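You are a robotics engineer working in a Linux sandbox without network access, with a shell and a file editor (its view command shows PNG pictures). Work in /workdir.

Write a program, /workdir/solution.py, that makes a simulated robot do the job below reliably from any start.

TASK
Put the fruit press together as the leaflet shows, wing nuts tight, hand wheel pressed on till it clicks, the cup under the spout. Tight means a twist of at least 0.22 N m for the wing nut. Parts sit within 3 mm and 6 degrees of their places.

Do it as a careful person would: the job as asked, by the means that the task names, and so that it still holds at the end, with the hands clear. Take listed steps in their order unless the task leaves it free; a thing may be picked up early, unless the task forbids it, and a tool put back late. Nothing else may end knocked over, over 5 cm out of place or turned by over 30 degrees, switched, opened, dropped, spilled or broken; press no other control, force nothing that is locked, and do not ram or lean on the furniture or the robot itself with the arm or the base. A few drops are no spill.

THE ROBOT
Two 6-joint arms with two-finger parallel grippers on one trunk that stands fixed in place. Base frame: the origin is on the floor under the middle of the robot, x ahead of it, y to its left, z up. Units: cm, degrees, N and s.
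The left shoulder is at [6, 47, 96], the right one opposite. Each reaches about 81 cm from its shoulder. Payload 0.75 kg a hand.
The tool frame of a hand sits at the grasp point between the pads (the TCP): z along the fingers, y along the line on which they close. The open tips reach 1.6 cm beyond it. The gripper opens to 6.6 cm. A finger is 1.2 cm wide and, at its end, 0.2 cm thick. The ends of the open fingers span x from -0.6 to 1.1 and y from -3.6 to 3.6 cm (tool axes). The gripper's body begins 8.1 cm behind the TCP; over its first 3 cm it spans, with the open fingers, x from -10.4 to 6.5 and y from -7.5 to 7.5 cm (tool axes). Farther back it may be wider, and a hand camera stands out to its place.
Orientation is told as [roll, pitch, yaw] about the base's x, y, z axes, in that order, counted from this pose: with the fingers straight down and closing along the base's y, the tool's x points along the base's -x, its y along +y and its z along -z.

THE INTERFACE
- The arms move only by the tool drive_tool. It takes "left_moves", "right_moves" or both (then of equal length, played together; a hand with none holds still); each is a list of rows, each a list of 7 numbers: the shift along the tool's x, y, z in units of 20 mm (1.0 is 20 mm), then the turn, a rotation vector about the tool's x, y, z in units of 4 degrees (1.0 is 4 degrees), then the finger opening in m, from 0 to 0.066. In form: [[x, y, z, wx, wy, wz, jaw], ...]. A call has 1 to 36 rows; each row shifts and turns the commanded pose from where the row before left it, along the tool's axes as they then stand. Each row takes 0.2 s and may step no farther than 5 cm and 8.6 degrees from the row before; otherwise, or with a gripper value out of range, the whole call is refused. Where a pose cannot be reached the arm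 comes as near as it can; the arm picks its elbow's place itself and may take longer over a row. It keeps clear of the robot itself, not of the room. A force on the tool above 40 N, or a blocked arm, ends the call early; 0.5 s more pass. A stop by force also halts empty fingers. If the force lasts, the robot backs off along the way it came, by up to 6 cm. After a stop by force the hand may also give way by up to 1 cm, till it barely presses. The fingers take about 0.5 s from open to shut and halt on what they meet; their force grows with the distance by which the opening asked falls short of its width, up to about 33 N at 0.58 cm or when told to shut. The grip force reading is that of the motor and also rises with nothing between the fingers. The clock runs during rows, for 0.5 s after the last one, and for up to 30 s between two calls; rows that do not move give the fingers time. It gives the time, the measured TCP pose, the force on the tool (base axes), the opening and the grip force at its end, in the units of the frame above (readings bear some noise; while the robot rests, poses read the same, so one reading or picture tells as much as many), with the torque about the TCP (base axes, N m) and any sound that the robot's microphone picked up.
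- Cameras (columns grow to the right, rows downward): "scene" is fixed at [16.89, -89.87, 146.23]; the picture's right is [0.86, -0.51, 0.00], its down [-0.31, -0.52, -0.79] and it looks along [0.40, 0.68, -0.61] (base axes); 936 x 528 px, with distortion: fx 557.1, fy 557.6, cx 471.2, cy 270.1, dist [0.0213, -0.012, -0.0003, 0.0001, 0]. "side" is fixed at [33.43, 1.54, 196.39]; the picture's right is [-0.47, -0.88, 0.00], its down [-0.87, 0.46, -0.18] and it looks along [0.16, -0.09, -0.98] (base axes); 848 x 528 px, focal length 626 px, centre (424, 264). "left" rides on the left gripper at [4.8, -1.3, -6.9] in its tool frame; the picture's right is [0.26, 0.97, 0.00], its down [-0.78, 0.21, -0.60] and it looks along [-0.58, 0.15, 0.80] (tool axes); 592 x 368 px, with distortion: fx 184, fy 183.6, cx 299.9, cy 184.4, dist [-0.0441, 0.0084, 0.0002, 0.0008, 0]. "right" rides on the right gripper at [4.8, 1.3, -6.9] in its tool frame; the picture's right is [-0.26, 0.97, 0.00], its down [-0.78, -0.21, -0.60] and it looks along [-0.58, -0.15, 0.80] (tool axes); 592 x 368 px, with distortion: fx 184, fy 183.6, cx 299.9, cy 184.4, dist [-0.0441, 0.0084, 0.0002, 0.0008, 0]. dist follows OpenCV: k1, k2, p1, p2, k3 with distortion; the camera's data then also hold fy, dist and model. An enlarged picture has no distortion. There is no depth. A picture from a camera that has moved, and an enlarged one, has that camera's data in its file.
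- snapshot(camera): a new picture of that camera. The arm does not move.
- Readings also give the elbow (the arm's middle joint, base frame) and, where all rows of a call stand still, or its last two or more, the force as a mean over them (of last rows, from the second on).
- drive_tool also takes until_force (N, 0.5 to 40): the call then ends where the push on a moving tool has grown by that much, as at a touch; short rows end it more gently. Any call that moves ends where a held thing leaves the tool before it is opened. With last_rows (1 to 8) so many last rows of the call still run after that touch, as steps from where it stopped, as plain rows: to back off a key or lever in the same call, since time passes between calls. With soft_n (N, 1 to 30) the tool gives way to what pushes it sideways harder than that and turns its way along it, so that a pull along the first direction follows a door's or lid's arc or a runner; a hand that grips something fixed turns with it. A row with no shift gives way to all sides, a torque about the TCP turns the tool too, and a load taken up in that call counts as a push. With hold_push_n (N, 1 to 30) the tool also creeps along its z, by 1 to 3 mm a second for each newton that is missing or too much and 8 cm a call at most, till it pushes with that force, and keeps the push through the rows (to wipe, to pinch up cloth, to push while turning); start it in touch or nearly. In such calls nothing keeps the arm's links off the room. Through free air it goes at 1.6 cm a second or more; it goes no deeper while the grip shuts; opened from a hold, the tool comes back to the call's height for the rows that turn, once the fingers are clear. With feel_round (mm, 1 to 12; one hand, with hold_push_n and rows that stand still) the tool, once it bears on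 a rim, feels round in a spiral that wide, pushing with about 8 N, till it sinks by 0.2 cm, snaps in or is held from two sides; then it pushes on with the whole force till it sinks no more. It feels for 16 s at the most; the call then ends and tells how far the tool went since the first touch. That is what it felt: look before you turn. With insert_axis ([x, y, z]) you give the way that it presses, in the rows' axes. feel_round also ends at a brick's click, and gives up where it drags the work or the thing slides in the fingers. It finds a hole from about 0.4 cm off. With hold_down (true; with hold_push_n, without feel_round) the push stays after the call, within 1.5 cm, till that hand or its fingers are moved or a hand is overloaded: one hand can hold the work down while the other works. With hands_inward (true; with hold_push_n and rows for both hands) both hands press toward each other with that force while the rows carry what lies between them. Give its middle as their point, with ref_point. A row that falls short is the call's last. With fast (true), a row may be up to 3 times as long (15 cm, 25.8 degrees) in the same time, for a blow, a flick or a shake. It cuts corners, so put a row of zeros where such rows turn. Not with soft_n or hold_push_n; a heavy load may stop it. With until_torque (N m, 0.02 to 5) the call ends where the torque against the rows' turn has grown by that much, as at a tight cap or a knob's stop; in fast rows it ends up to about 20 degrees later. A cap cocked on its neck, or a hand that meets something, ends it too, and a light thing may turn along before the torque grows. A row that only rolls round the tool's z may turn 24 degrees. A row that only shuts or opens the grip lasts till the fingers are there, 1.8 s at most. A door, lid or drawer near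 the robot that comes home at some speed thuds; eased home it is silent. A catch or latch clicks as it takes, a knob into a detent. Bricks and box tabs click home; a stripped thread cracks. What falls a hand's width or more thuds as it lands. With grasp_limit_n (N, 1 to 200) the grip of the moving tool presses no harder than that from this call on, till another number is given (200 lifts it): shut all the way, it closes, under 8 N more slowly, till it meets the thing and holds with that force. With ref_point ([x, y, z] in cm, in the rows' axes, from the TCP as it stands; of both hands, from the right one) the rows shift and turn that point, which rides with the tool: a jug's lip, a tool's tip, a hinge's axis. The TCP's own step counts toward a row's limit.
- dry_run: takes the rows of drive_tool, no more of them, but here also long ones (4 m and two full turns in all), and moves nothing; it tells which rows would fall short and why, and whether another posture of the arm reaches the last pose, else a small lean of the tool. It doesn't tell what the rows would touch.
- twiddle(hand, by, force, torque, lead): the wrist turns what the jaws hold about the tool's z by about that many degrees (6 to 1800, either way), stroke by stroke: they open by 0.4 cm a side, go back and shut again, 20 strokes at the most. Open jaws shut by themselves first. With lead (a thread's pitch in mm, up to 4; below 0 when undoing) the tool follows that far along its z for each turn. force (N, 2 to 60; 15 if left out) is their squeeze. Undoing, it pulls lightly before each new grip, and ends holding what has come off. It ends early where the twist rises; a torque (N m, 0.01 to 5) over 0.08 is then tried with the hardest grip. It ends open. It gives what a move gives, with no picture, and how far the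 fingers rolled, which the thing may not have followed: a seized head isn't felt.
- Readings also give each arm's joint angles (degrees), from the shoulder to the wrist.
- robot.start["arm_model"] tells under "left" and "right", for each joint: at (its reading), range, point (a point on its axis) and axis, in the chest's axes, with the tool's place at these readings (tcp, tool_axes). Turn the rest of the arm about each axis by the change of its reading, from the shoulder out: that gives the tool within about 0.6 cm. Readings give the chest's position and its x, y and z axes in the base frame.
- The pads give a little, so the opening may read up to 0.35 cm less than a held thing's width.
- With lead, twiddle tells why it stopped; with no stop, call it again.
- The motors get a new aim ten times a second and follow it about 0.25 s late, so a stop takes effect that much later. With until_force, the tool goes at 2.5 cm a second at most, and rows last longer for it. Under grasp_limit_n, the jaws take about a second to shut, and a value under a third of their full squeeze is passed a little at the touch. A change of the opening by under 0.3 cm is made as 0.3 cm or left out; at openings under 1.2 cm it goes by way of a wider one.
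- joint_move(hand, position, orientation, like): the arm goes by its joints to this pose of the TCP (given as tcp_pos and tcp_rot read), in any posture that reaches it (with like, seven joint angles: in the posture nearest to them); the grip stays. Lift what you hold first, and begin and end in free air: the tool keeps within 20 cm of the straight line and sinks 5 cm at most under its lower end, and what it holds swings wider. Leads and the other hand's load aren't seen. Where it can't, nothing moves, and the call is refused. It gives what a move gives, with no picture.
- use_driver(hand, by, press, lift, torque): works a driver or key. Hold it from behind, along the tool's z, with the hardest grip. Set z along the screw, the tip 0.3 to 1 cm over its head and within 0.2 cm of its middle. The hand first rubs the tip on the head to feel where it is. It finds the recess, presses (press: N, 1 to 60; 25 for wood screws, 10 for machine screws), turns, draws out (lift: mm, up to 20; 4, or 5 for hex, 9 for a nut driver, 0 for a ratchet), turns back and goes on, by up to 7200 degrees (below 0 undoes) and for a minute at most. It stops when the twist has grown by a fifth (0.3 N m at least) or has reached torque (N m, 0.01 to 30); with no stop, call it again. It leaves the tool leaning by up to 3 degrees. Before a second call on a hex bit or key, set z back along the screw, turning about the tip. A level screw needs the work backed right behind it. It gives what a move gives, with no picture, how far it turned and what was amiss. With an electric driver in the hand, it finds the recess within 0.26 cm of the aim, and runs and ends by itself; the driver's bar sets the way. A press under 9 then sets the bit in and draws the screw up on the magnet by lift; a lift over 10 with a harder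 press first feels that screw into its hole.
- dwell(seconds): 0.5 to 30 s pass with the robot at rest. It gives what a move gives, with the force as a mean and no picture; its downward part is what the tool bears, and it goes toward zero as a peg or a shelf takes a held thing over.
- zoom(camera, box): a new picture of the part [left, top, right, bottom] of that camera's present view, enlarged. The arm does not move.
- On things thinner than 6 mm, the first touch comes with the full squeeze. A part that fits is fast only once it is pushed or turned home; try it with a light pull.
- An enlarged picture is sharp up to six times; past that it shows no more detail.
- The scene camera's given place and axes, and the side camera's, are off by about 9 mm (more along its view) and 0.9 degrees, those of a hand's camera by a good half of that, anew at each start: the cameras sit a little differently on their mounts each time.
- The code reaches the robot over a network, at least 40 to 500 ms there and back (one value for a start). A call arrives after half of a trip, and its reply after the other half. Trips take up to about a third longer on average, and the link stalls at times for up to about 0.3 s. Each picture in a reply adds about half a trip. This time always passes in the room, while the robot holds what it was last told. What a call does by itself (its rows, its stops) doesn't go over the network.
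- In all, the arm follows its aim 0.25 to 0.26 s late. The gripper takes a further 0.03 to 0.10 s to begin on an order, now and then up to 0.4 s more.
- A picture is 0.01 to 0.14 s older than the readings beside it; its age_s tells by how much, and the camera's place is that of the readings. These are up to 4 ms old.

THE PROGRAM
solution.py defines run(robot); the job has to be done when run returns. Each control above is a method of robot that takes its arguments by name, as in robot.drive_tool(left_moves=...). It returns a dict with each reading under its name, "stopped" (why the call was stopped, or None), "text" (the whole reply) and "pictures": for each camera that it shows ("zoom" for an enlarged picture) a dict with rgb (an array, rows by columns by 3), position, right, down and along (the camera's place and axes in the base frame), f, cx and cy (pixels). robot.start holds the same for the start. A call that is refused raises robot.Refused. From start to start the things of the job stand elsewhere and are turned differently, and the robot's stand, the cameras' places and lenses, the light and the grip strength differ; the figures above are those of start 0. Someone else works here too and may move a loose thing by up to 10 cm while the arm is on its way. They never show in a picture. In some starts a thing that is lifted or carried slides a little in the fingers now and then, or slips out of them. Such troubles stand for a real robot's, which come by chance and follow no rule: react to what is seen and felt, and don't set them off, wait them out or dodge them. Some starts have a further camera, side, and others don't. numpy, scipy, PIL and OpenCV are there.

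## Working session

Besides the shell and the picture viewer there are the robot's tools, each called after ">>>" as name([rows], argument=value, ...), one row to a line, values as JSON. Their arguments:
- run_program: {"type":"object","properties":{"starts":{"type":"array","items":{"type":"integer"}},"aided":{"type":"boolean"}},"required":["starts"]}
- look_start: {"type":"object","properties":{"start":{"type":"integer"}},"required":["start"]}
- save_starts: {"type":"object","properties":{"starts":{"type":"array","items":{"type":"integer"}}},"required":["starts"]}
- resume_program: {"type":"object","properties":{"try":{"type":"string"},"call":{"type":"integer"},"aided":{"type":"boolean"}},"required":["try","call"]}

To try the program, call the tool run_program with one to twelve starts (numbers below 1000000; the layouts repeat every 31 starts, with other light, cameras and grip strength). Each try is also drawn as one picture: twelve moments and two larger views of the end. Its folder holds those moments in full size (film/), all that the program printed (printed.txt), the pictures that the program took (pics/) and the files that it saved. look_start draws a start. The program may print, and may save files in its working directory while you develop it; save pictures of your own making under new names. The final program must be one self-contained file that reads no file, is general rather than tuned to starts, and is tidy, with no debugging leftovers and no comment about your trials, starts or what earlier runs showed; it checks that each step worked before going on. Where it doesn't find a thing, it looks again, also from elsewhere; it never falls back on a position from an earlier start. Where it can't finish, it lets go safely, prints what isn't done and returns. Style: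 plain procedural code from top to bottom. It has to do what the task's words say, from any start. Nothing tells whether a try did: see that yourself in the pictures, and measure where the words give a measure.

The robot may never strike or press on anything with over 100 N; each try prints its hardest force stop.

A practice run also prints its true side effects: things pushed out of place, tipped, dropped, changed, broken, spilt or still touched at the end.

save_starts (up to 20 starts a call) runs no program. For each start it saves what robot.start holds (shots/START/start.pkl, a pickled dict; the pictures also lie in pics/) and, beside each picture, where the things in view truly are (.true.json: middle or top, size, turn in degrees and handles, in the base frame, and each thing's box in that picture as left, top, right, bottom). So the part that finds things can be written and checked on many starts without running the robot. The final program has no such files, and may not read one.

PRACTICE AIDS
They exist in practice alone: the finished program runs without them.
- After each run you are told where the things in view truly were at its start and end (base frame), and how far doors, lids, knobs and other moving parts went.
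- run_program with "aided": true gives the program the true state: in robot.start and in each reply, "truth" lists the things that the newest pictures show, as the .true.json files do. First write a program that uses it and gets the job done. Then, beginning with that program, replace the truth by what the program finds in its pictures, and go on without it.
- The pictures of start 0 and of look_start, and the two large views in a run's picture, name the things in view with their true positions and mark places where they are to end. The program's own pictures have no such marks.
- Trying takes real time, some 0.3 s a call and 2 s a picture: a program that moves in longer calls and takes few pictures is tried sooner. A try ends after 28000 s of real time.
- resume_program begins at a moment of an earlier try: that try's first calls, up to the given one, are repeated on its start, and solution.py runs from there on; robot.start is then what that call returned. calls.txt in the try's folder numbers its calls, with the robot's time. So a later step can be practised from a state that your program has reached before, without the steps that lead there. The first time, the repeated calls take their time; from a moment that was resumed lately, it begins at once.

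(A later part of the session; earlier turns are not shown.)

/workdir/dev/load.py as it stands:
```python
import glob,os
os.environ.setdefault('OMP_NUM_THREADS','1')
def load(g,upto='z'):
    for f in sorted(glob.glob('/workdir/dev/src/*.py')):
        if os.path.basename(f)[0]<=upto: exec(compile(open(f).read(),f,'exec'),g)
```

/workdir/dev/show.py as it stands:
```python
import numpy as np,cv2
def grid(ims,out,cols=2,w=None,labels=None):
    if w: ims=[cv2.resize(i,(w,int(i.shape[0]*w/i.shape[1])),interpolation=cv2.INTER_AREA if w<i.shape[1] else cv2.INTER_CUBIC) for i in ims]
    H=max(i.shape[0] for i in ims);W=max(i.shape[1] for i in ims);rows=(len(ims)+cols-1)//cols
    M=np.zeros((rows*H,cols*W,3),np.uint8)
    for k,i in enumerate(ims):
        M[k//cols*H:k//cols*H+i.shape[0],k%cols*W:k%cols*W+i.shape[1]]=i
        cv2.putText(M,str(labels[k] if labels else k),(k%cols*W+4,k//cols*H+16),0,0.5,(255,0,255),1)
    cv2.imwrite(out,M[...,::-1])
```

```bash
cd /workdir/dev/src; cat k_handle.py l_fasten.py
```

```text
# ---------------------------------------------------------------- taking and setting parts

SLIDING = np.array([0.15, 0.02, 0.15, 0.4, 3, 0.4])
SHIFTING = np.array([0.5, 0.5, 0.1, 1, 1, 6])
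SETTLING = np.array([0.1, 0.1, 0.1, 2, 2, 4])
SURE_ENOUGH = 0.06


def near(arm, T, way, posture):
    travel(arm, joints_for(arm, shifted(T, way), posture))
    rest(arm)


def settle(arm, goal, point, way, tolerance):
    """Come along way until the point (in the tool's frame) lies where the tool pose goal puts it; tells what is missing."""
    for attempt in range(5):
        run_up(arm, goal, way)
        miss = gap(tool_pose(arm) @ at(*point), goal @ at(*point))
        if attempt and -miss[:3] @ unit(way) > 0.7:
            break
        learn(arm, 0.85 * miss, apply(goal, point))
        if norm(miss[:3]) < tolerance:
            break
    return norm(miss[:3])


def grasp_pose(move):
    return place(move.thing) @ move.thing.kind.alike[move.take.index] @ move.grip.T


def look_at_fingers(arm, thing, play):
    """Measure a thing at or between the fingers, with the fixed cameras if the hand's own does not show it."""
    points = np.vstack([outline(thing.kind, place(thing)), ball(tool_pose(arm)[:3, 3], 2.5)])
    seen = look(thing, [arm.fingers], points, [arm.camera], play)
    second = seen or look(thing, [arm.fingers], points, fixed_cameras(), play)
    return seen if second is None else second


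def hold(arm, thing, grip):
    """The jaws have shut: the thing now lies between the pads, squared to them."""
    T = inverse(tool_pose(arm)) @ place(thing)
    slip = inverse(grip) @ inverse(T)
    reseat(thing, pose(rot(rotvec(slip[:3, :3]) * [1, 0, 1]), slip[:3, 3] * Y) @ T, np.zeros(6), arm)
    doubt(thing, [0.15, 0.06, 0.15, 1.5, 3, 1.5])
    arm.held, thing.seated = thing, False


def let_go(move, T, sigma=SETTLING):
    """Leave the held part, which will then have that pose, and draw the hand back."""
    arm, thing = move.arm, move.thing
    rest(arm)
    for daring in (0, 0.5):
        out = way_out(arm, true_joints(arm), move.grip, hindrances(arm), scenery(shapes_of([thing])), daring=daring)
        if out.cost < np.inf:
            break
    reseat(thing, T, sigma)
    arm.held = None
    set_jaws(arm, out.opening)
    run_back(arm, out.way)


def run_back(arm, way):
    glide(arm, shifted(tool_pose(arm), way))
    rest(arm)


def grasp(move):
    arm, thing, way = move.arm, move.thing, move.take.way
    planned = place(thing)
    set_jaws(arm, move.take.opening)
    near(arm, grasp_pose(move), way, move.take.q)
    for share in (0.6, 0):
        if look_at_fingers(arm, thing, SHIFTING) is False:
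            lose(thing)
            raise Setback(f'the {thing.kind.name} is not where it was')
        if norm(gap(planned, place(thing))[:3]) > 2:
            raise Setback(f'the {thing.kind.name} has shifted')
        glide(arm, *[shifted(grasp_pose(move), way * part) for part in ((1, 0.75) if share else (0.2,))])
        if settle(arm, shifted(grasp_pose(move), way * share), np.zeros(3), way * 0.15, 0.3 if share else 0.2) > 0.7:
            run_back(arm, way * (1 - share))
            doubt(thing, SHIFTING)
            raise Setback(f'the fingers did not get round the {thing.kind.name}')
    set_jaws(arm, 0, grasp_limit_n=200)
    if abs(arm.opening - move.grip.width + 0.15) > 0.4:
        set_jaws(arm, move.take.opening)
        run_back(arm, way)
        lose(thing)
        raise Setback(f'the fingers missed the {thing.kind.name}')
    hold(arm, thing, thing.kind.alike[move.take.index] @ move.grip.T)
    arm.errand = move


def draw_out(move, path):
    """Lift the held part by these shifts; if it sticks, leave it where it is."""
    arm, start, before = move.arm, tool_pose(move.arm), place(move.thing)
    stopped = drive(arm, aims_for(arm, postures_to(arm, [shifted(start, shift) for shift in path], 0.5)), True)['stopped']
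    if stopped or tool_pose(arm)[2, 3] - start[2, 3] < min(path[-1][2] - 1.6, 1.0):
        with suppress(Setback):
            glide(arm, start)
        let_go(move, before, 2.5 * SETTLING)
        raise Setback(f'the {move.thing.kind.name} sticks')


def goal_of(move, shift=0.0, home=False):
    """Where the part is to be let go, or to come to rest, as things are now known."""
    where = move.put.spot
    T = (where.homes if home else where.places)[move.put.index] @ inverse(move.thing.kind.alike[move.take.index])
    return shifted(place(where.anchor) @ inverse(where.origin) @ T, shift)


def entry_of(move):
    """How far over its goal the part meets the rim."""
    return move.put.spot.rim - (goal_of(move) - goal_of(move, home=True))[2, 3]


def tool_for(move, shift=0.0):
    return goal_of(move, shift) @ inverse(own_pose(move.thing))


def foot_of(move):
    """The middle of the held part's underside, in the tool's frame."""
    return apply(own_pose(move.thing) @ move.thing.kind.alike[move.take.index], np.zeros(3))


def miss_of(move):
    """The shift from the held part's foot to its goal."""
    return apply(tool_for(move), foot_of(move)) - apply(tool_pose(move.arm), foot_of(move))


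def mouth_of(move):
    return apply(tool_for(move, Z * entry_of(move)), foot_of(move))


def widest_doubt(move):
    """The standard deviation of the held part's foot against its spot, as a vector the way it is greatest."""
    J = (sway(move.thing, mouth_of(move)) - sway(move.put.spot.anchor, mouth_of(move)))[:3] * [[1], [1], [0.6]]
    values, vectors = np.linalg.eigh(J @ world.P @ J.T)
    return vectors[:, -1] * np.sqrt(values[-1])


def look_at_seat(move, cameras):
    thing, anchor = move.thing, move.put.spot.anchor
    marks = [anchor] if anchor.kind is RACK else [world.base] + [t for t in world.things if t.kind is YOKE and t.seated]
    return look(thing, marks, np.vstack([outline(thing.kind, place(thing)), ball(mouth_of(move), 4)]), cameras, 3 * SLIDING)


def take_aim(move, wary):
    """Measure the part against its seat. The other hand's camera helps, from the sides where doubt is left."""
    helper = other_arm(move.arm)
    rest(move.arm)
    doubt(move.thing, SLIDING / 2)
    look_at_seat(move, [camera for camera in world.cameras if camera is not helper.camera or not parked(helper)])
    for limit in (0 if wary else SURE_ENOUGH, SURE_ENOUGH):
        if norm(widest_doubt(move)) > limit and watch(helper, ball(mouth_of(move) + Z, 1.5), move.thing, unit(widest_doubt(move))):
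            look_at_seat(move, [helper.camera])


def peck(move, scatter):
    """Dab the part at the rim, righting the aim each time, until it dips in."""
    arm, entry = move.arm, entry_of(move)
    depth = 0.6 if entry else 0.3
    for k in range(5 if scatter else 3):
        aside = scatter * np.array([np.cos(2.5 * k), np.sin(2.5 * k), 0]) * (k > 0)
        run_up(arm, tool_for(move, Z * (entry - depth) + aside), Z * (depth + 0.6))
        miss = miss_of(move)
        if -miss[2] < entry - 0.25 or entry < 0.5 and norm(miss[:2] + aside[:2]) < 0.08:
            return True
        learn(arm, np.r_[0.8 * (miss + aside)[:2], np.zeros(4)], apply(tool_pose(arm), foot_of(move)))
    return False


def lower(move):
    """Take the part down until it stands or sticks; tells whether it may be let go there."""
    entry = entry_of(move)
    for depth in np.unique([1.2, entry + 0.4, entry + 1.0, entry + 1.6]):
        glide(move.arm, tool_for(move, Z * (entry - depth)))
        sunk = entry + miss_of(move)[2]
        if sunk < min(entry - 0.7, 0.55):
            return False
        if depth > entry and sunk > min(entry - 0.3, move.put.spot.deep_enough):
            return True
    return sunk > min(entry - 0.4, entry / 2)


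def thread_in(move):
    """Bring the part from just over its rim down into its seat."""
    arm, where, entry = move.arm, move.put.spot, entry_of(move)
    way = 0.8 * unit(where.path[0])
    for attempt in range(5):
        settle(arm, tool_for(move, Z * (entry + 0.6)), foot_of(move), way, 0.3)
        take_aim(move, attempt % 2)
        settle(arm, tool_for(move, Z * (entry + 0.4)), foot_of(move), way, 0.15)
        if peck(move, 0.05 * attempt * bool(entry)) and (not entry or lower(move)) and (not where.finish or where.finish(move)):
            return
        draw_out(move, [Z * (entry + 0.8 + miss_of(move)[2])])
    raise Setback(f'the {move.thing.kind.name} did not go in')


def present_grip(move):
    """The grip as it has turned out."""
    T = inverse(own_pose(move.thing) @ move.thing.kind.alike[move.take.index])
    return Record(T=T, width=move.arm.opening + 0.12, opening=move.grip.opening + move.arm.opening + 0.12 - move.grip.width, cost=0.0)


def deliver(move, exact):
    """Carry the held part to its spot and leave it there."""
    arm, thing, where = move.arm, move.thing, move.put.spot
    for attempt in range(3):
        stance = stance_at(thing, where, arm, present_grip(move))
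        move.put = move.put if stance is NO_WAY else stance
        near(arm, tool_for(move), where.path[-1] + Z, move.put.q)
        doubt(thing, SLIDING)
        look_at_seat(move, [arm.camera])
        q = joints_for(arm, tool_for(move), move.put.q)
        if allowed(q - world.x[arm.error], 1) and room_left(arm, q, arm.opening, hindrances(arm)) > -0.1 + 0.2 * (attempt == 0):
            break
    else:
        raise Setback(f'the {thing.kind.name} sits badly in the fingers')
    glide(arm, *[tool_for(move, shift) for shift in [where.path[-1] + Z, *where.path[::-1]] if norm(shift) > entry_of(move) + 0.9])
    if exact or where.rim:
        thread_in(move)
    else:
        settle(arm, tool_for(move, Z * 0.6), foot_of(move), Z * 0.8, 0.25)
        lower(move)
    let_go(move, goal_of(move, home=True))


def carry(move, exact):
    """Make the move. A part that is already on its way into the spot is only pushed on."""
    park(other_arm(move.arm))
    grasp(move)
    miss, turn = miss_of(move), gap(tool_pose(move.arm), tool_for(move))[3:]
    if norm(miss[:2]) < 0.5 and norm(turn) < 20 and -miss[2] < entry_of(move) - 0.5 and not move.put.spot.finish and lower(move):
        return let_go(move, goal_of(move, home=True))
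    draw_out(move, move.take.spot.path)
    look_at_fingers(move.arm, move.thing, 3 * SLIDING)
    deliver(move, exact)


def put_aside(arm):
    """Put what the hand holds back where it stood, or on a free place of the table."""
    errand = arm.errand
    move = Record(thing=arm.held, arm=arm, grip=present_grip(errand), cost=0.0, take=errand.take)
    source = errand.take.spot
    back = [source] if source.anchor.kind is RACK and source is not errand.put.spot else []
    arm.errand = move
    for stop in chain(back, islice(free_places(move.thing, [[move]]), 80)):
        move.put = stance_at(move.thing, stop, arm, move.grip)
        if move.put is not NO_WAY:
            return deliver(move, False)
    move.put = errand.put
    raise Setback(f'there is no place to put down the {move.thing.kind.name}')


def inspect(thing, play, closely=False):
    """Look at a thing that has been let go, from elsewhere too if it does not show. It is lost if it is not there."""
    points, marks = outline(thing.kind, place(thing), 1.6), [world.base]
    seen = None if closely else look(thing, marks, points, world.cameras, play)
    for arm in free_arms(points[0]):
        if not seen and watch(arm, points[::5], thing, unit(world.random.normal(size=3)) * closely):
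            seen = look(thing, marks, points, world.cameras if closely else [arm.camera], play)
    if seen is False:
        lose(thing)
        raise Setback(f'the {thing.kind.name} is not where it was put')


# ---------------------------------------------------------------- wing nuts and hand wheel
# A nut is turned by the level hand, which swings about the post and takes a new grip for each stroke.

STIFFNESS = np.array([43, 265, 227, 10.4, 37, 10.4])
PILOT, PITCH, NUT_TRAVEL, WING_HEIGHT = 0.13, 0.125, 0.92, 1.7
ENOUGH_TWIST, SLIPPING_TWIST = 0.42, 0.2


def post_top(side):
    return place(world.base) @ at(0, side * POST_Y, POST_TOP)


def level_tool(side, azimuth, height):
    """The tool that reaches past the post from that side, its pads that high over the post's top."""
    R = turns(2, azimuth + 180) @ turns(1, 90)
    return post_top(side) @ pose(R, Z * height - R @ [PAD_X_OFFSET, 0, -0.4])


def azimuth_of(arm):
    return heading(place(world.base)[:3, :3].T @ -tool_pose(arm)[:3, 2]) % 360


def swing_range(arm, side):
    """The least and the greatest azimuth from which the level hand can work at the post."""
    others = scenery(shapes_of([t for t in world.things if t.kind is not NUT and not t.hand]) + room())
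    middle, ends = heading(apply(inverse(post_top(side)), arm.shoulder)) % 360, []
    for sign in (-1, 1):
        reach, q = 0, NEUTRAL
        while reach < 66:
            q = joints_for(arm, level_tool(side, middle + sign * (reach + 2), 0.85), q)
            if strain(arm, q) == np.inf or room_left(arm, q, 5.2, others) < TIGHT:
                break
            reach += 2
        ends.append(middle + sign * reach)
    return ends


def nut_arm(side):
    return max(world.arms, key=lambda arm: np.ptp(swing_range(arm, side)) + side * arm.shoulder[1] / 4)


def nut_seat(side=1):
    arm = nut_arm(side)
    low, high = swing_range(arm, side)
    return seat(at(0, side * POST_Y, POST_TOP - PILOT), [at(yaw=min(high - 8, low + 95) + 90)], PILOT, arms=[arm],
                grips=NUT.level_grips, finish=lambda move: start_thread(move, side, low))


def start_thread(move, side, low):
    """Turn the held nut on the post's tip, pressing lightly; a pull tells whether the thread has taken."""
    arm, post = move.arm, post_top(side)
    start, turn = tool_pose(arm), azimuth_of(arm) - low - 4
    arc = [post @ at(z=-0.4, yaw=-a) @ inverse(post) @ start for a in np.linspace(0, turn, int(turn / 3))]
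    glide(arm, *arc)
    down = tool_pose(arm)
    glide(arm, shifted(down, Z * 0.9))
    if tool_pose(arm)[2, 3] - down[2, 3] < 0.35:
        move.put.spot.homes = [post @ at(z=-PILOT, yaw=azimuth_of(arm) + 90)]
        return True
    glide(arm, *[shifted(T, Z * 1.3) for T in arc[::-1]])
    return False


def swing(arm, side, azimuth, height, jaw, **options):
    """Swing the level hand about the post; tells the twist that the arm then reads."""
    start = azimuth_of(arm)
    postures = [true_joints(arm)]
    for share in easing(int(abs(azimuth - start) / 7.2) + 3):
        postures.append(joints_for(arm, level_tool(side, start + (azimuth - start) * share, height), postures[-1]))
    arm.jaw = jaw
    return drive(arm, aims_for(arm, postures[1:]), **options)[arm.name + '_ft_torque'][2]


def tighten(arm, nut, side):
    """Run the nut down stroke by stroke until the twist has grown well over that of the idle swing."""
    low, high = swing_range(arm, side)
    steps, slips, misses = np.linspace(high, low, 2 + int((high - low) / 22))[1:], 0, 0
    depth = post_top(side)[2, 3] - place(nut)[2, 3]
    park(other_arm(arm))
    set_jaws(arm, 5.2, may_stop=True, grasp_limit_n=200)
    tool = level_tool(side, np.clip(azimuth_of(arm), low, high), WING_HEIGHT - depth)
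    near(arm, tool, -4.5 * tool[:3, 2], arm.q)
    glide(arm, shifted(tool, -4.5 * tool[:3, 2]), tool)
    swing(arm, side, high, WING_HEIGHT - depth, 5.2)
    idle = [[swing(arm, side, azimuth, WING_HEIGHT - depth, 5.2)] for azimuth in steps]
    for _ in range(48):
        level = WING_HEIGHT - depth
        swing(arm, side, high, level, 5.2)
        learn(arm, 0.5 * gap(tool_pose(arm), level_tool(side, high, level)), apply(post_top(side), Z * level))
        arm.jaw = 0
        drive(arm, [arm.aim] * 5, grasp_limit_n=22)
        by_tips, misses = arm.opening > 3.1, misses + (arm.opening < 0.2)
        for azimuth, readings in zip(steps, idle):
            readings.append(swing(arm, side, azimuth, level, 0, grasp_limit_n=200 if by_tips else 22))
            twist = readings[-1] - np.median(readings[:-1])
            if twist > (SLIPPING_TWIST if by_tips else ENOUGH_TWIST):
                break
        depth = NUT_TRAVEL if twist > ENOUGH_TWIST else min(depth + PITCH * (0.5 if high - low > 112 else 0.25), NUT_TRAVEL)
        reseat(nut, post_top(side) @ at(z=-depth, yaw=azimuth_of(arm) + 90 * (arm.opening > 3.1)), [0.05, 0.05, 0.25, 1, 1, 15])
        slips += by_tips and twist > SLIPPING_TWIST
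        set_jaws(arm, 5.2, grasp_limit_n=200)
        if twist > ENOUGH_TWIST or slips > 3 or misses > 2:
            break
    run_back(arm, -4.5 * tool_pose(arm)[:3, 2])
    if twist < SLIPPING_TWIST:
        inspect(nut, [0, 0, 0.3, 0, 0, 40])
        raise Setback('the wing nut is still loose')
    if look(nut, [world.base], outline(NUT, place(nut), 2.5), world.cameras, [0, 0, 0.2, 0, 0, 40]) and (
            post_top(side)[2, 3] - place(nut)[2, 3] < NUT_TRAVEL - 0.25):
        raise Setback('the wing nut is not down on the beam')


def wheel_seat():
    yoke = next((thing for thing in world.things if thing.kind is YOKE and thing.seated), None)
    return seat(at(z=PIN_FOOT + YOKE_HOME * (not yoke)), WHEEL.alike, PIN_TOP - PIN_FOOT, anchor=yoke, finish=press_home)


def press_home(move):
    """Push the held wheel straight down, harder and harder, until it clicks."""
    arm = move.arm
    rest(arm)
    levers = np.degrees(about(jacobian(arm, arm.q), place(move.thing)[:3, 3] - tool_pose(arm)[:3, 3])[2]) / 100
    start, per_newton = arm.aim, -np.degrees(levers / STIFFNESS)
    for force in range(6, 49, 3):
        reply = drive(arm, [start + per_newton * f for f in (force - 3, force - 1.5, force, force)], True)
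        clicked = 'snap' in reply['text'] or 'click' in reply['text']
        if clicked or reply['stopped']:
            break
    drive(arm, np.linspace(arm.aim, start, 7), True)
    return clicked
```

```bash
cd /workdir/dev/src; cat m_job.py; cat ../full.py ../harness.py
```

```text
# ---------------------------------------------------------------- the job

SETBACKS = 6


def check_table():
    """Loose things that the fixed cameras no longer show in their places count as lost."""
    views = [take_view(camera) for camera in fixed_cameras()]
    for thing in list(world.things):
        if not thing.seated and thing.kind not in (BASE, LEAFLET):
            fits = [found.quality for found in (measure(thing, view) for view in views) if found and found.count > 60]
            if fits and max(fits) < 0.35:
                with suppress(Setback):
                    inspect(thing, SHIFTING)


def loose(kind):
    return [thing for thing in world.things if thing.kind is kind and not thing.seated]


def tidy_up(kind):
    """Empty the hands and bring the knowledge of the table up to date."""
    for arm in world.arms:
        if arm.held:
            put_aside(arm)
    check_table()
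    for thing in list(world.lost):
        if (thing.T[:3, 3].any() or thing.kind is kind and not loose(kind)):
            if locate(thing):
                world.lost.remove(thing)
            else:
                reseat(thing, np.eye(4), STANDING)
    if not loose(kind):
        raise Setback(f'no {kind.name} was found')


def middle_of(thing):
    return apply(place(thing), thing.kind.middle)


def arrivals(kind, target):
    return [thing for thing in loose(kind) if norm(middle_of(thing) - apply(target.homes[0], kind.middle)) < 2.5]


def choose_move(kind, seat_for):
    """The next move toward seating a part of that kind, and whether it ends in the seat."""
    target = seat_for()
    things = arrivals(kind, target) or loose(kind)
    move = rescuing_move(kind)
    move = next_move(things, target) if move is NO_WAY else move
    move = clearing_move(things, seat_for) if move is NO_WAY else move
    if move is NO_WAY:
        raise Setback(f'no arm can bring the {kind.name} to its place')
    return move, move.put.spot is target


def sits_well(thing, target):
    """Whether the thing is seen at home in its seat. A first look that speaks against it is checked from close by."""
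    kind, expected = thing.kind, place(thing)
    for closely in (False, True):
        inspect(thing, 2.5 * SETTLING, closely)
        home = place(target.anchor) @ inverse(target.origin) @ target.homes[0]
        off, tilt = middle_of(thing) - apply(home, kind.middle), abs(wrap(lean(place(thing)), 180))
        if norm(off[:2]) < {CUP: 0.2, STAVE: 0.55}.get(kind, 0.35) and abs(off[2]) < 0.3 and tilt < (8 if kind is STAVE else 5):
            return True
        if not closely:
            reseat(thing, expected, 2 * SETTLING)
    return False


def install(kind, *which):
    """Bring a part of that kind to its seat and see that it sits there."""
    setbacks = 0
    for _ in range(16):
        try:
            target = kind.seat(*which)
            for thing in arrivals(kind, target):
                if not thing.hand:
                    thing.seated = sits_well(thing, target)
                    if thing.seated:
                        return thing
                    print(f'trying again: the {kind.name} sits askew')
            tidy_up(kind)
            move, last = choose_move(kind, lambda: kind.seat(*which))
            carry(move, last)
            if not last:
                inspect(move.thing, 2.5 * SETTLING)
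        except Setback as setback:
            print(f'trying again: {setback}')
            setbacks += 1
            if setbacks > SETBACKS:
                break
    raise Setback(f'the {kind.name} could not be put in its place')


def fasten(side):
    nut = None
    for _ in range(SETBACKS):
        nut = nut if nut and nut.seated else install(NUT, side)
        try:
            return tighten(nut_arm(side), nut, side)
        except Setback as setback:
            print(f'trying again: {setback}')
    raise Setback('a wing nut could not be tightened')


def fill_pockets():
    for k in pocket_order():
        install(STAVE, k)


STRAINER.seat, STAVE.seat, HOOP.seat, SLEEVE.seat = strainer_seat, pocket_seat, hoop_seat, sleeve_seat
YOKE.seat, NUT.seat, WHEEL.seat, CUP.seat = yoke_seat, nut_seat, wheel_seat, cup_seat
STEPS = [('the strainer', install, STRAINER), ('the staves', fill_pockets), ('the hoop', install, HOOP),
         ('the left sleeve', install, SLEEVE, 1), ('the right sleeve', install, SLEEVE, -1), ('the yoke', install, YOKE),
         ('the left wing nut', fasten, 1), ('the right wing nut', fasten, -1), ('the hand wheel', install, WHEEL), ('the cup', install, CUP)]


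def run(robot):
    set_up(robot)
    done = 0
    try:
        survey()
        for _, step, *details in STEPS:
            step(*details)
            done += 1
    except Setback as setback:
        print(f'giving up: {setback}; not done: ' + ', '.join(step[0] for step in STEPS[done:]))
    for arm in world.arms:
        with suppress(Setback):
            if arm.held:
                put_aside(arm)
        with suppress(Setback):
            park(arm)
# dev runner: the whole job with logs and checkpoints
import harness
from harness import *
from show import grid
def wrap_(name,before=None,after=None):
    f=G[name]
    def w(*a,**k):
        if before: before(*a,**k)
        r=f(*a,**k)
        if after: after(r,*a,**k)
        return r
    G[name]=w
def shots(p,r=3,cams=None,th=()):
    ims=[]
    for c in cams or world.cameras:
        if sees(c,ball(p,1.5))>0.1:
            v=take_view(c,ball(p,r));ims.append(draw(v,th) if th else v.rgb)
    if ims: grid(ims,f'shot_{DEV.n}.jpg',cols=2,w=700)
def truth_of(thing):
    c=apply(place(thing),thing.kind.middle)
    L=[t for t in DEV.truth or [] if thing.kind.name in t['name'] and 'centre' in t]
    if not L: return ''
    t=min(L,key=lambda t:norm(np.array(t['centre'])-c));return f"truth{np.array(t['centre'])} est{c}"
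def say(*a): log('SAY',*a);print(*a)
G['print']=say
wrap_('choose_move',after=lambda r,*a:(lambda m,last:log(f'MOVE {m.thing.kind.name} {m.arm.name} {gname(m.grip)} cost {m.cost:.1f}',place(m.thing)[:2,3],'direct' if last else f'relay {m.put.spot.places[0][:2,3]}','idx',m.put.index,'open',m.take.opening,m.put.opening))(*r))
wrap_('hold',before=lambda arm,thing,grip:log('  held',arm.opening,gap(inverse(grip),inverse(tool_pose(arm))@place(thing))))
wrap_('peck',after=lambda r,m,*a:log('  peck',r,miss_of(m)))
wrap_('lower',after=lambda r,m:log('  lower',r,miss_of(m),DEV.reply[m.arm.name+'_ft_force']))
wrap_('inspect',after=lambda r,t,*p:log('  inspect',t.kind.name,(inverse(place(world.base))@place(t))[:3,3],f'lean {lean(place(t)):.1f}',err_of(t)))
def err_of(thing):
    B=place(world.base);N=at(*(np.round(B[:2,3]/5)*5),74);c=apply(N@inverse(B)@place(thing),thing.kind.middle)
    L=[t for t in DEV.truth or [] if thing.kind.name in t['name'] and 'centre' in t]
    if not L: return ''
    t=min(L,key=lambda t:norm(np.array(t['centre'])-c));return f"err{c-t['centre']} tilt {t.get('tilt')}/{abs(wrap(lean(place(thing)),180)):.0f}"
wrap_('look_at_seat',after=lambda r,m,c:log('  seat look',r,*[v.camera.name for v in DEV.rec],'doubt',widest_doubt(m),err_of(m.thing)))
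import io
DEV.rec=[]
_tv=G['take_view']
def tv_(camera,points=None):
    v=_tv(camera,points);DEV.rec.append(v);return v
G['take_view']=tv_
def slim(v): return Record(camera=v.camera.name,lens=v.lens,stance=v.stance,png=cv2.imencode('.png',v.rgb,[16,1])[1])
def recorded(name):
    f=G[name]
    def w(*a,**k):
        b=io.BytesIO();P_(b).dump(({k:v for k,v in vars(world).items()},[x for x in a if not(isinstance(x,list) and x and hasattr(x[0],'image'))]));n=DEV.n;DEV.rec=[]
        given=[v for x in a if isinstance(x,list) and x and hasattr(x[0],'image') for v in x]
        r=f(*a,**k)
        if DEV.rec and cfg.get('REC',True) and (name=='look' or DEV.step>1):
            os.makedirs('rec',exist_ok=True)
            st=[fr.name for fr in traceback.extract_stack() if fr.name not in('w','<lambda>')][-5:]
            with open(f'rec/{n}_{name}.pkl','wb') as o: P_(o).dump(dict(state=b.getvalue(),views=[slim(v) for v in DEV.rec],given=[slim(v) for v in given],truth=DEV.truth,stack=st,result=r,after=(world.x,np.diag(world.P).copy())))
        return r
    G[name]=w
recorded('look');recorded('find')
class Slim(P_):
    pass
wrap_('start_thread',after=lambda r,*a:log('  thread',r))
wrap_('press_home',after=lambda r,*a:log('  click',r))
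wrap_('lose',before=lambda t:log('  LOSE',t.kind.name,place(t)[:3,3]))
wrap_('locate',after=lambda r,t:log('  LOCATE',t.kind.name,r,place(t)[:3,3]))
wrap_('put_aside',before=lambda a:log('  PUT ASIDE'))
wrap_('swing',after=lambda r,arm,side,az,h,jaw,**k:DEV.swings.append(f'{az:.0f}:{r:.2f}' + (f'/{arm.opening:.2f}' if not jaw else 'o')))
DEV.swings=[]
def once(name):
    """finished top-level calls are remembered so that a resumed run skips them"""
    f=G[name]
    def w(*a,**k):
        if DEV.inside: return f(*a,**k)
        DEV.step+=1
        if DEV.step<=len(DEV.done): return DEV.done[DEV.step-1]
        if DEV.step>DEV.stop: raise Stop
        DEV.inside=True
        try: r=f(*a,**k)
        finally:
            DEV.inside=False
            if DEV.swings: log('  swings',' '.join(DEV.swings));DEV.swings.clear()
        DEV.done.append(r)
        if name=='survey': inventory();log('lost',[t.kind.name for t in world.lost])
        checkpoint(f'{DEV.step} {name}',DEV.done)
        return r
    G[name]=w
class Stop(Exception): pass
DEV.step=0;DEV.done=[];DEV.inside=False;DEV.stop=999
for n in ('survey','pocket_order','install','tighten'): once(n)
cfg={};exec(open('/workdir/dev/cfg.py').read(),globals(),cfg)
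def main(robot):
    if robot.start['t']>1:
        DEV.reply=robot.start
        G['set_up']=lambda r:None
        DEV.done=restore(cfg['CK'],robot)
    DEV.stop=cfg.get('STOP',999);DEV.fits=cfg.get('FITS',False)
    G['STEPS']=[(n,G[f.__name__] if f.__name__!='w' else f,*d) for n,f,*d in G['STEPS'] if not any(x in n for x in cfg.get('SKIP',()))]
    with suppress(Stop):
        if 'hook' in cfg: cfg['hook']()
        harness.run(robot)
def run(robot): guarded(main,robot)
# development harness: logging, overlays, checkpoints
from load import load
load(globals())
import pickle,time,os,sys,glob,traceback,builtins
np.set_printoptions(precision=2,suppress=True,linewidth=200)
G=globals();DEV=Record(n=0,pic=0,t0=time.time(),log=None,views=[],save=True,truth={},reply=None)
def log(*a):
    if DEV.log is None: DEV.log=open('log.txt','a')
    builtins.print(f'[{DEV.n}]',*[np.round(x,2) if isinstance(x,(float,np.floating,np.ndarray)) else x for x in a],file=DEV.log,flush=True)
NAMED={k:v for k,v in G.items() if isinstance(v,Record) and hasattr(v,'planes')}
NAMED['NO_WAY']=NO_WAY
class P_(pickle.Pickler):
    def persistent_id(s,o):
        if isinstance(o,Record):
            for k,v in NAMED.items():
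                if o is v: return k
        if isinstance(o,Proxy): return 'robot'
        if isinstance(o,Record) and hasattr(o,'take'): return 'move'
class U_(pickle.Unpickler):
    def persistent_load(s,k): return NAMED.get(k)
    def find_class(s,m,n): return Record if n in('Record','SimpleNamespace') else super().find_class(m,n)
def checkpoint(label,extra=None):
    with open(f'ck_{DEV.n}.pkl','wb') as f: P_(f).dump((vars(world),DEV.n,extra))
    log('== CHECKPOINT',label,f'real {time.time()-DEV.t0:.0f} cpu {time.process_time():.0f} mem {__import__("resource").getrusage(0).ru_maxrss//1000}')
def restore(path,robot=None):
    w,DEV.n,extra=U_(open(path,'rb')).load();vars(world).update(w);world.robot=robot;[vars(a).setdefault('bias',np.zeros(6)) for a in world.arms];return extra
class Proxy:
    def __init__(s,r): s._r=r;s.start=r.start;s.Refused=r.Refused
    def __getattr__(s,k):
        def f(**a):
            try: r=getattr(s._r,k)(**a)
            except s._r.Refused as e: log('REFUSED',k,str(e)[:200]);raise
            DEV.n+=1;DEV.reply=r
            if 'truth' in r and k in('zoom','snapshot'): DEV.truth=r['truth']
            if k not in('zoom','snapshot'):
                h=a.get('hand') or ('left' if 'left_moves' in a else 'right')
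                builtins.print(DEV.n,round(r['t'],1),'<'.join(f.name for f in traceback.extract_stack()[-3:-10:-1] if f.name not in('w','<lambda>','drive','follow','<listcomp>'))[:50],h[0],r[h+'_tcp_pos'],r[h+'_tcp_rot'],'F',r[h+'_ft_force'],r[h+'_ft_torque'],r[h+'_finger_gap'],r['stopped'] or '',file=open('readings.txt','a'))
            head='\n'.join(l for l in r['text'].split('\n') if not l.startswith(('t:','left_','right_','chest','left joints allow','right joints allow','stops so far')))
            if k not in('zoom','snapshot') and (r['stopped'] or head.strip()): log('TEXT',k,r['stopped'],head[:400].replace('\n',' | '))
            return r
        return f
DEV.verbose=False
_mv=make_view
def make_view(camera,picture):
    flush();v=_mv(camera,picture);v.rgb=picture['rgb'];v.n=DEV.n;v.things=[];DEV.views.append(v);return v
def draw(v,things,scale=1):
    im=v.rgb.copy() if scale==1 else cv2.resize(v.rgb,None,fx=scale,fy=scale,interpolation=cv2.INTER_CUBIC)
    for t in things:
        P,D=visible_marks(t,v.camera,v.lens,v.stance,600)
        uv=project(v.lens,apply(inverse(place(v.camera,v.stance)),P))
        for u in (uv+0.5)*scale-0.5: cv2.circle(im,(int(u[0]*16),int(u[1]*16)),10,(255,0,255),-1,cv2.LINE_AA,4)
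    return im
def flush():
    DEV.views.clear()
_measure=measure
def measure(thing,view):
    f=_measure(thing,view)
    if f and DEV.fits: log('  fit',view.camera.name,f'f{view.lens.f[0]:.0f}',thing.kind.name if thing.kind else 'fingers',f.count,f'q{f.quality:.2f} s{f.surprise:.1f}',f.nudge)
    return f
DEV.fits=False
_fit=fit
def fit(thing,view,*a):
    r=_fit(thing,view,*a)
    if DEV.save and hasattr(view,'rgb') and DEV.fits:
        view.things.append(thing);os.makedirs('ov',exist_ok=True)
        cv2.imwrite(f'ov/{view.n}.jpg',draw(view,view.things)[...,::-1],[1,88])
    return r
def gname(g): return f"{round(np.degrees(np.arccos(np.clip(-g.T[2,2],-1,1))))}{'w' if g.width>2.7 else ''}{'^' if g.T[2,0]>0.01 else ''}"
def inventory():
    for t in world.things: log(' ',t.kind.name,place(t)[:3,3],round(heading(place(t)[:,0])),'seated'*t.seated)
def guarded(f,robot):
    try: f(Proxy(robot))
    except Exception: log(traceback.format_exc());print(traceback.format_exc()[-600:])
    log(f'END real {time.time()-DEV.t0:.0f} cpu {time.process_time():.0f}')
_fb=find_base
def find_base(views):
    with open('views.pkl','wb') as f: P_(f).dump((vars(world),DEV.n,views))
    _fb(views)
_search=search
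def search(kind,views,area=WORK_AREA,ways=(0,)):
    t0=time.process_time();R=_search(kind,views,area,ways)
    if kind is not BASE: log(' search',kind.name,len(views),'|'.join(f'{T[0,3]:.1f},{T[1,3]:.1f},{T[2,3]:.1f} {heading(T[:,0]):.0f} s{q:.2f}' for T,q in R[:2]),f'{time.process_time()-t0:.1f}s')
    return R
_fit2=fit
def fit(thing,view,*a):
    r=_fit2(thing,view,*a)
    if r is False and DEV.bad and hasattr(view,'rgb') and thing.kind:
        os.makedirs('bad',exist_ok=True);f=DEV.last;n=f'bad/{view.n}_{view.camera.name}_{thing.kind.name}'
        log('  misfit',view.camera.name,thing.kind.name,f.count,f'q{f.quality:.2f} s{f.surprise:.1f}',f.nudge)
        x,P=world.x,world.P;believe(f);cv2.imwrite(n+'.jpg',draw(view,[thing])[...,::-1],[1,85]);world.x,world.P=x,P
    return r
DEV.bad=True
_measure2=measure
def measure(thing,view):
    DEV.last=_measure2(thing,view);return DEV.last
```

```bash
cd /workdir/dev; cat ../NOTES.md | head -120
```

```text
(no output)
```

```bash
cd /workdir/dev; cat lg.py rd.sh rv.py; for s in 63 65 74; do echo == $s; grep -n "CHECKPOINT 1[78]" ../runs/049_start$s/log.txt; done; python lg.py 049_start74 640 1100 | cut -c1-260 | head -90
```

```text
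# usage: lg.py run from to [maxchars]  : condensed log between call numbers
import sys,glob,re
d=sorted(glob.glob('/workdir/runs/*'+sys.argv[1]))[-1];a,b=(int(sys.argv[2]),int(sys.argv[3])) if len(sys.argv)>3 else (0,99999)
brief=len(sys.argv)<=3;out=[];last=None
for l in open(d+'/log.txt').read().split('\n'):
    m=re.match(r'\[(\d+)\]',l)
    if not m: 
        if l.strip(): out.append(l[:200])
        continue
    if not a<=int(m[1])<=b or ' search ' in l and 'S' not in sys.argv: continue
    if brief and not re.search('SAY|MOVE|LOSE|LOCATE|TEXT|REFUSED|END|Trace|ASIDE',l): continue
    l=re.sub(r'\(the readings are.*|; the commanded pose.*| open [\d. ]+$|trying again: ','',l);l=re.sub(r'\[ +','[',re.sub(' +',' ',l))
    if l==last: continue
    last=l;out.append(l[:190])
print(d,*out,sep='\n')
#!/bin/bash
# usage: rd.sh run from to
d=$(ls -d /workdir/runs/*$1 | tail -1); awk -v a=$2 -v b=$3 '$1>=a && $1<=b' $d/readings.txt | tr -d ',' | cut -c1-190
# recorded looks: load_rec(path) restores the world before the look; usage: rv.py run from to [cols w] -> pics/tmp.jpg
from harness import *
from show import grid
import io
DEV.log=open('/dev/null','w');DEV.bad=False
def recs(run,a=0,b=99999,kind='*'):
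    d=sorted(glob.glob('/workdir/runs/*'+run))[-1]
    return sorted([f for f in glob.glob(d+f'/rec/*_{kind}.pkl') if a<=int(os.path.basename(f).split('_')[0])<=b],key=lambda f:int(os.path.basename(f).split('_')[0]))
def unslim(s):
    cam=next(c for c in world.cameras if c.name==s.camera);rgb=cv2.imdecode(s.png,1)
    v=G['_mv'](cam,dict(rgb=rgb,f=1,cx=0,cy=0));v.lens,v.stance,v.rgb,v.things,v.n=s.lens,s.stance,rgb,[],0;return v
def load_rec(f,views=True):
    r=Record(**U_(open(f,'rb')).load());w,r.args=U_(io.BytesIO(r.state)).load();vars(world).update(w);r.n=int(os.path.basename(f).split('_')[0]);r.name=f.split('/')[-3][9:]+':'+str(r.n)
    if views: r.views=[unslim(s) for s in r.views]
    return r
def dots(im,v,things,col):
    for t in things:
        P,D=visible_marks(t,v.camera,v.lens,v.stance,500)
        for u in project(v.lens,apply(inverse(place(v.camera,v.stance)),P)): cv2.circle(im,(int(u[0]*16),int(u[1]*16)),14,col,-1,cv2.LINE_AA,4)
if __name__=='__main__':
    ims=[];lab=[]
    for f in recs(sys.argv[1],int(sys.argv[2]),int(sys.argv[3])):
        r=load_rec(f);x0=world.x
        for v in r.views:
            if os.environ.get('K') and v.camera.name not in os.environ['K'].split(','): continue
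            im=v.rgb.copy();th=[r.args[0]] if r.args[0].kind else []
            if not os.environ.get('RAW') and f.endswith('look.pkl'):
                world.x=x0;dots(im,v,th,(255,0,255));world.x=r.after[0];dots(im,v,th,(0,255,0))
            ims.append(im);lab.append(f'{r.n} {v.camera.name} {r.stack[-2]} {r.result}')
    grid(ims[:12],'/workdir/pics/tmp.jpg',cols=int(sys.argv[4]) if len(sys.argv)>4 else 3,w=int(sys.argv[5]) if len(sys.argv)>5 else 500,labels=lab[:12])
== 63
218:[732] == CHECKPOINT 17 install real 2223 cpu 182 mem 333
227:[769] == CHECKPOINT 18 install real 2298 cpu 185 mem 333
== 65
237:[666] == CHECKPOINT 17 install real 2258 cpu 180 mem 340
== 74
234:[806] == CHECKPOINT 17 install real 2370 cpu 264 mem 337
272:[949] == CHECKPOINT 18 install real 2787 cpu 370 mem 337
/workdir/runs/049_start74
[642] seat look True right doubt [-0.02 0.01 0. ] err[0.19 0.03 -0.02] tilt 0/0
[648] seat look True scene right side doubt [-0.01 0.01 0.01] err[-0.07 -0.01 -0.03] tilt 1/1
[652] peck True [-0.06 -0.01 -0.59]
[653] lower True [-0.08 -0.03 -0.03] [0.6, 1.7, 1.6]
[661] inspect hoop [-0.04 0.03 13.35] lean 0.2 err[-0.04 0.03 -0.1 ] tilt 0/0
[661] == CHECKPOINT 14 install real 2108 cpu 254 mem 337
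[663] MOVE sleeve right 42 cost 1.6 [33.54 17.94] direct idx 4
[674] held 1.85 [0.14 -0.11 0.1 0.21 0.14 -0.59]
[679] seat look True right doubt [-0.06 -0.05 0.04] err[-0.03 -0.02 0.18] tilt 1/0
[684] seat look True scene right doubt [0. 0.01 0.01] err[0.02 0. 0.04] tilt 1/1
[686] peck True [-0.03 -0.03 -7.71]
[688] lower True [-0.03 -0.06 -0.05] [-2.9, -1.9, 5.6]
[696] inspect sleeve [-0.06 9.81 11.79] lean 0.2 err[0.04 0.02 -0.01] tilt 0/0
[696] == CHECKPOINT 15 install real 2172 cpu 257 mem 337
[698] MOVE sleeve right 12 cost 0.9 [47.19 -18.88] direct idx 3
[709] held 1.85 [0.11 0.04 0.02 0.17 0.04 0.04]
[714] seat look True right doubt [-0.02 -0.01 0.03] err[-0. -0.07 -0.01] tilt 0/0
[720] seat look True scene right doubt [0. -0.01 -0.01] err[0. -0.05 -0.06] tilt 1/1
[723] peck True [0.03 -0.02 -7.69]
[725] lower True [-0.07 -0.04 0.01] [2.6, 2.6, 6.6]
[731] inspect sleeve [-0.04 -9.83 11.8 ] lean 0.1 err[-0.04 -0.03 0. ] tilt 0/0
[731] == CHECKPOINT 16 install real 2244 cpu 259 mem 337
[733] MOVE yoke left 66 cost 2.2 [62.88 16.92] direct idx 1
[747] held 1.41 [-0.02 0.1 -0.01 -0.17 0.02 0.11]
[752] REFUSED joint_move it found no way there; nothing moved
[752] SAY the robot refused a move
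[752] PUT ASIDE
[756] seat look True left doubt [-0.23 0.01 -0.11] err[-0.08 0.14 -0.1 ] tilt 1/1
[759] lower True [-0.1 0.21 0.3 ] [-3.2, -0.4, 2.7]
[765] MOVE yoke left 66 cost 2.0 [45.51 44. ] direct idx 1
[776] held 1.33 [-0.12 -0.26 -0. 0.73 -0.27 0.34]
[784] seat look True left doubt [-0.12 -0.23 0.04] err[-0.01 0.14 0.24] tilt 2/2
[791] seat look True scene left side doubt [-0.01 0.01 0.01] err[-0.02 0.04 0.03] tilt 1/1
[796] peck True [0.04 0.06 -2. ]
[798] lower True [0.02 0.11 -0.13] [1.2, -1.7, -1.6]
[806] inspect yoke [-0.04 -0.06 15.62] lean 0.2 err[-0.04 0.04 0.02] tilt 0/0
[806] == CHECKPOINT 17 install real 2370 cpu 264 mem 337
[808] MOVE nut left 107w cost 15.0 [65.44 37.77] relay [60.62 44.16] idx 0
[819] held 3.48 [0. -0.02 0.01 0.07 -0.13 0.12]
[824] seat look True left doubt [-0.22 0. -0.06] 
[827] lower True [-0.12 0. 0.25] [-1.5, 1.4, 3.4]
[832] inspect nut [5.75 53.85 0.89] lean 89.8 
[834] MOVE nut left 90w cost 5.4 [60.63 44.06] direct idx 0
[848] LOSE nut [60.62 44.05 74.8 ]
[848] SAY the fingers missed the nut
[856] LOCATE nut True [60.72 44.23 74.84]
[856] MOVE nut left 90w cost 4.3 [60.72 44.23] direct idx 0
[869] LOSE nut [60.72 44.24 74.84]
[869] SAY the fingers missed the nut
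[877] LOCATE nut True [61.51 43.91 75.26]
[877] MOVE nut right 90w cost 15.5 [40.52 -15.32] relay [34.62 -2.16] idx 0
[889] held 3.37 [0.07 -0.07 -0.02 0.09 0.19 -0.23]
[895] seat look True right doubt [-0.1 -0.19 -0.04] 
[899] lower True [-0.02 0.01 0.03] [-1.3, -0.8, 8.7]
[905] inspect nut [-20.37 7.95 0.74] lean 90.3 
[907] MOVE nut left 90w cost 11.0 [34.62 -1.92] direct idx 0
[919] held 3.48 [0.07 -0.02 -0.06 0.11 0.04 0.1 ]
[926] seat look True left doubt [-0.09 -0.02 -0. ] 
[932] misfit scene nut 70 q0.35 s1.5 [-0.1 -0. 0.04 -0.03 0.43 0.64]
[932] seat look True scene left side doubt [-0.01 -0. 0. ] 
[938] peck True [-0.01 0. 0.07]
[939] lower True [-0.02 -0. 0.07] [-5.3, 6.9, 4.5]
[941] thread True
[949] inspect nut [0.01 9.78 19.91] lean 0.2 
[949] == CHECKPOINT 18 install real 2787 cpu 370 mem 337
[971] TEXT drive_tool stopped in row 1 (left hand): the held thing left the tool
[971] swings 192:-0.06o 173:0.07o 155:0.09o 136:0.00o 117:0.09o 99:0.14o 80:0.06o 192:-0.10o 173:0.12/1.18 155:0.18/1.18 136:0.11/1.18 117:0.14/1.22 99:0.17/1.22 80:0.14/1.22 192:-0.07o
[971] SAY the arm met something on its way
[1015] TEXT drive_tool stopped in row 5 (left hand): the force on the tool passed its limit at 40 N 
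[1015] swings 192:-0.07o 173:0.12o 155:0.07o 136:0.04o 117:0.11o 99:0.11o 80:0.10o 192:-0.08o 173:0.12/1.18 155:0.14/1.18 136:0.07/1.18 117:0.04/1.22 99:0.12/1.18 80:0.14/1.22 192:-0.09o 173
[1015] SAY the arm met something on its way
[1041] TEXT drive_tool stopped in row 5 (left hand): the force on the tool passed its limit at 40 N 
[1041] swings 192:-0.10o 173:0.10o 155:0.06o 136:0.02o 117:0.11o 99:0.08o 80:0.08o 192:-0.09o 173:0.15/1.18 155:0.16/1.18 136:0.07/1.18 117:0.11/1.18 99:0.12/1.18 80:0.15/1.18 192:-0.09o 173
[1041] SAY the arm met something on its way
[1067] TEXT drive_tool stopped in row 5 (left hand): the force on the tool passed its limit at 40 N 
[1067] swings 192:-0.12o 173:0.15o 155:0.08o 136:0.01o 117:0.09o 99:0.12o 80:0.11o 192:-0.05o 173:0.10/1.18 155:0.09/1.18 136:0.06/1.18 117:0.13/1.18 99:0.14/1.18 80:0.16/1.18 192:-0.09o 173
[1067] SAY the arm met something on its way
[1093] TEXT drive_tool stopped in row 5 (left hand): the force on the tool passed its limit at 40 N 
[1093] swings 192:-0.06o 173:0.11o 155:0.10o 136:0.06o 117:0.08o 99:0.12o 80:0.08o 192:-0.12o 173:0.11/1.18 155:0.10/1.18 136:0.05/1.18 117:0.10/1.18 99:0.13/1.18 80:0.13/1.18 192:-0.10o 173
[1093] SAY the arm met something on its way
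```

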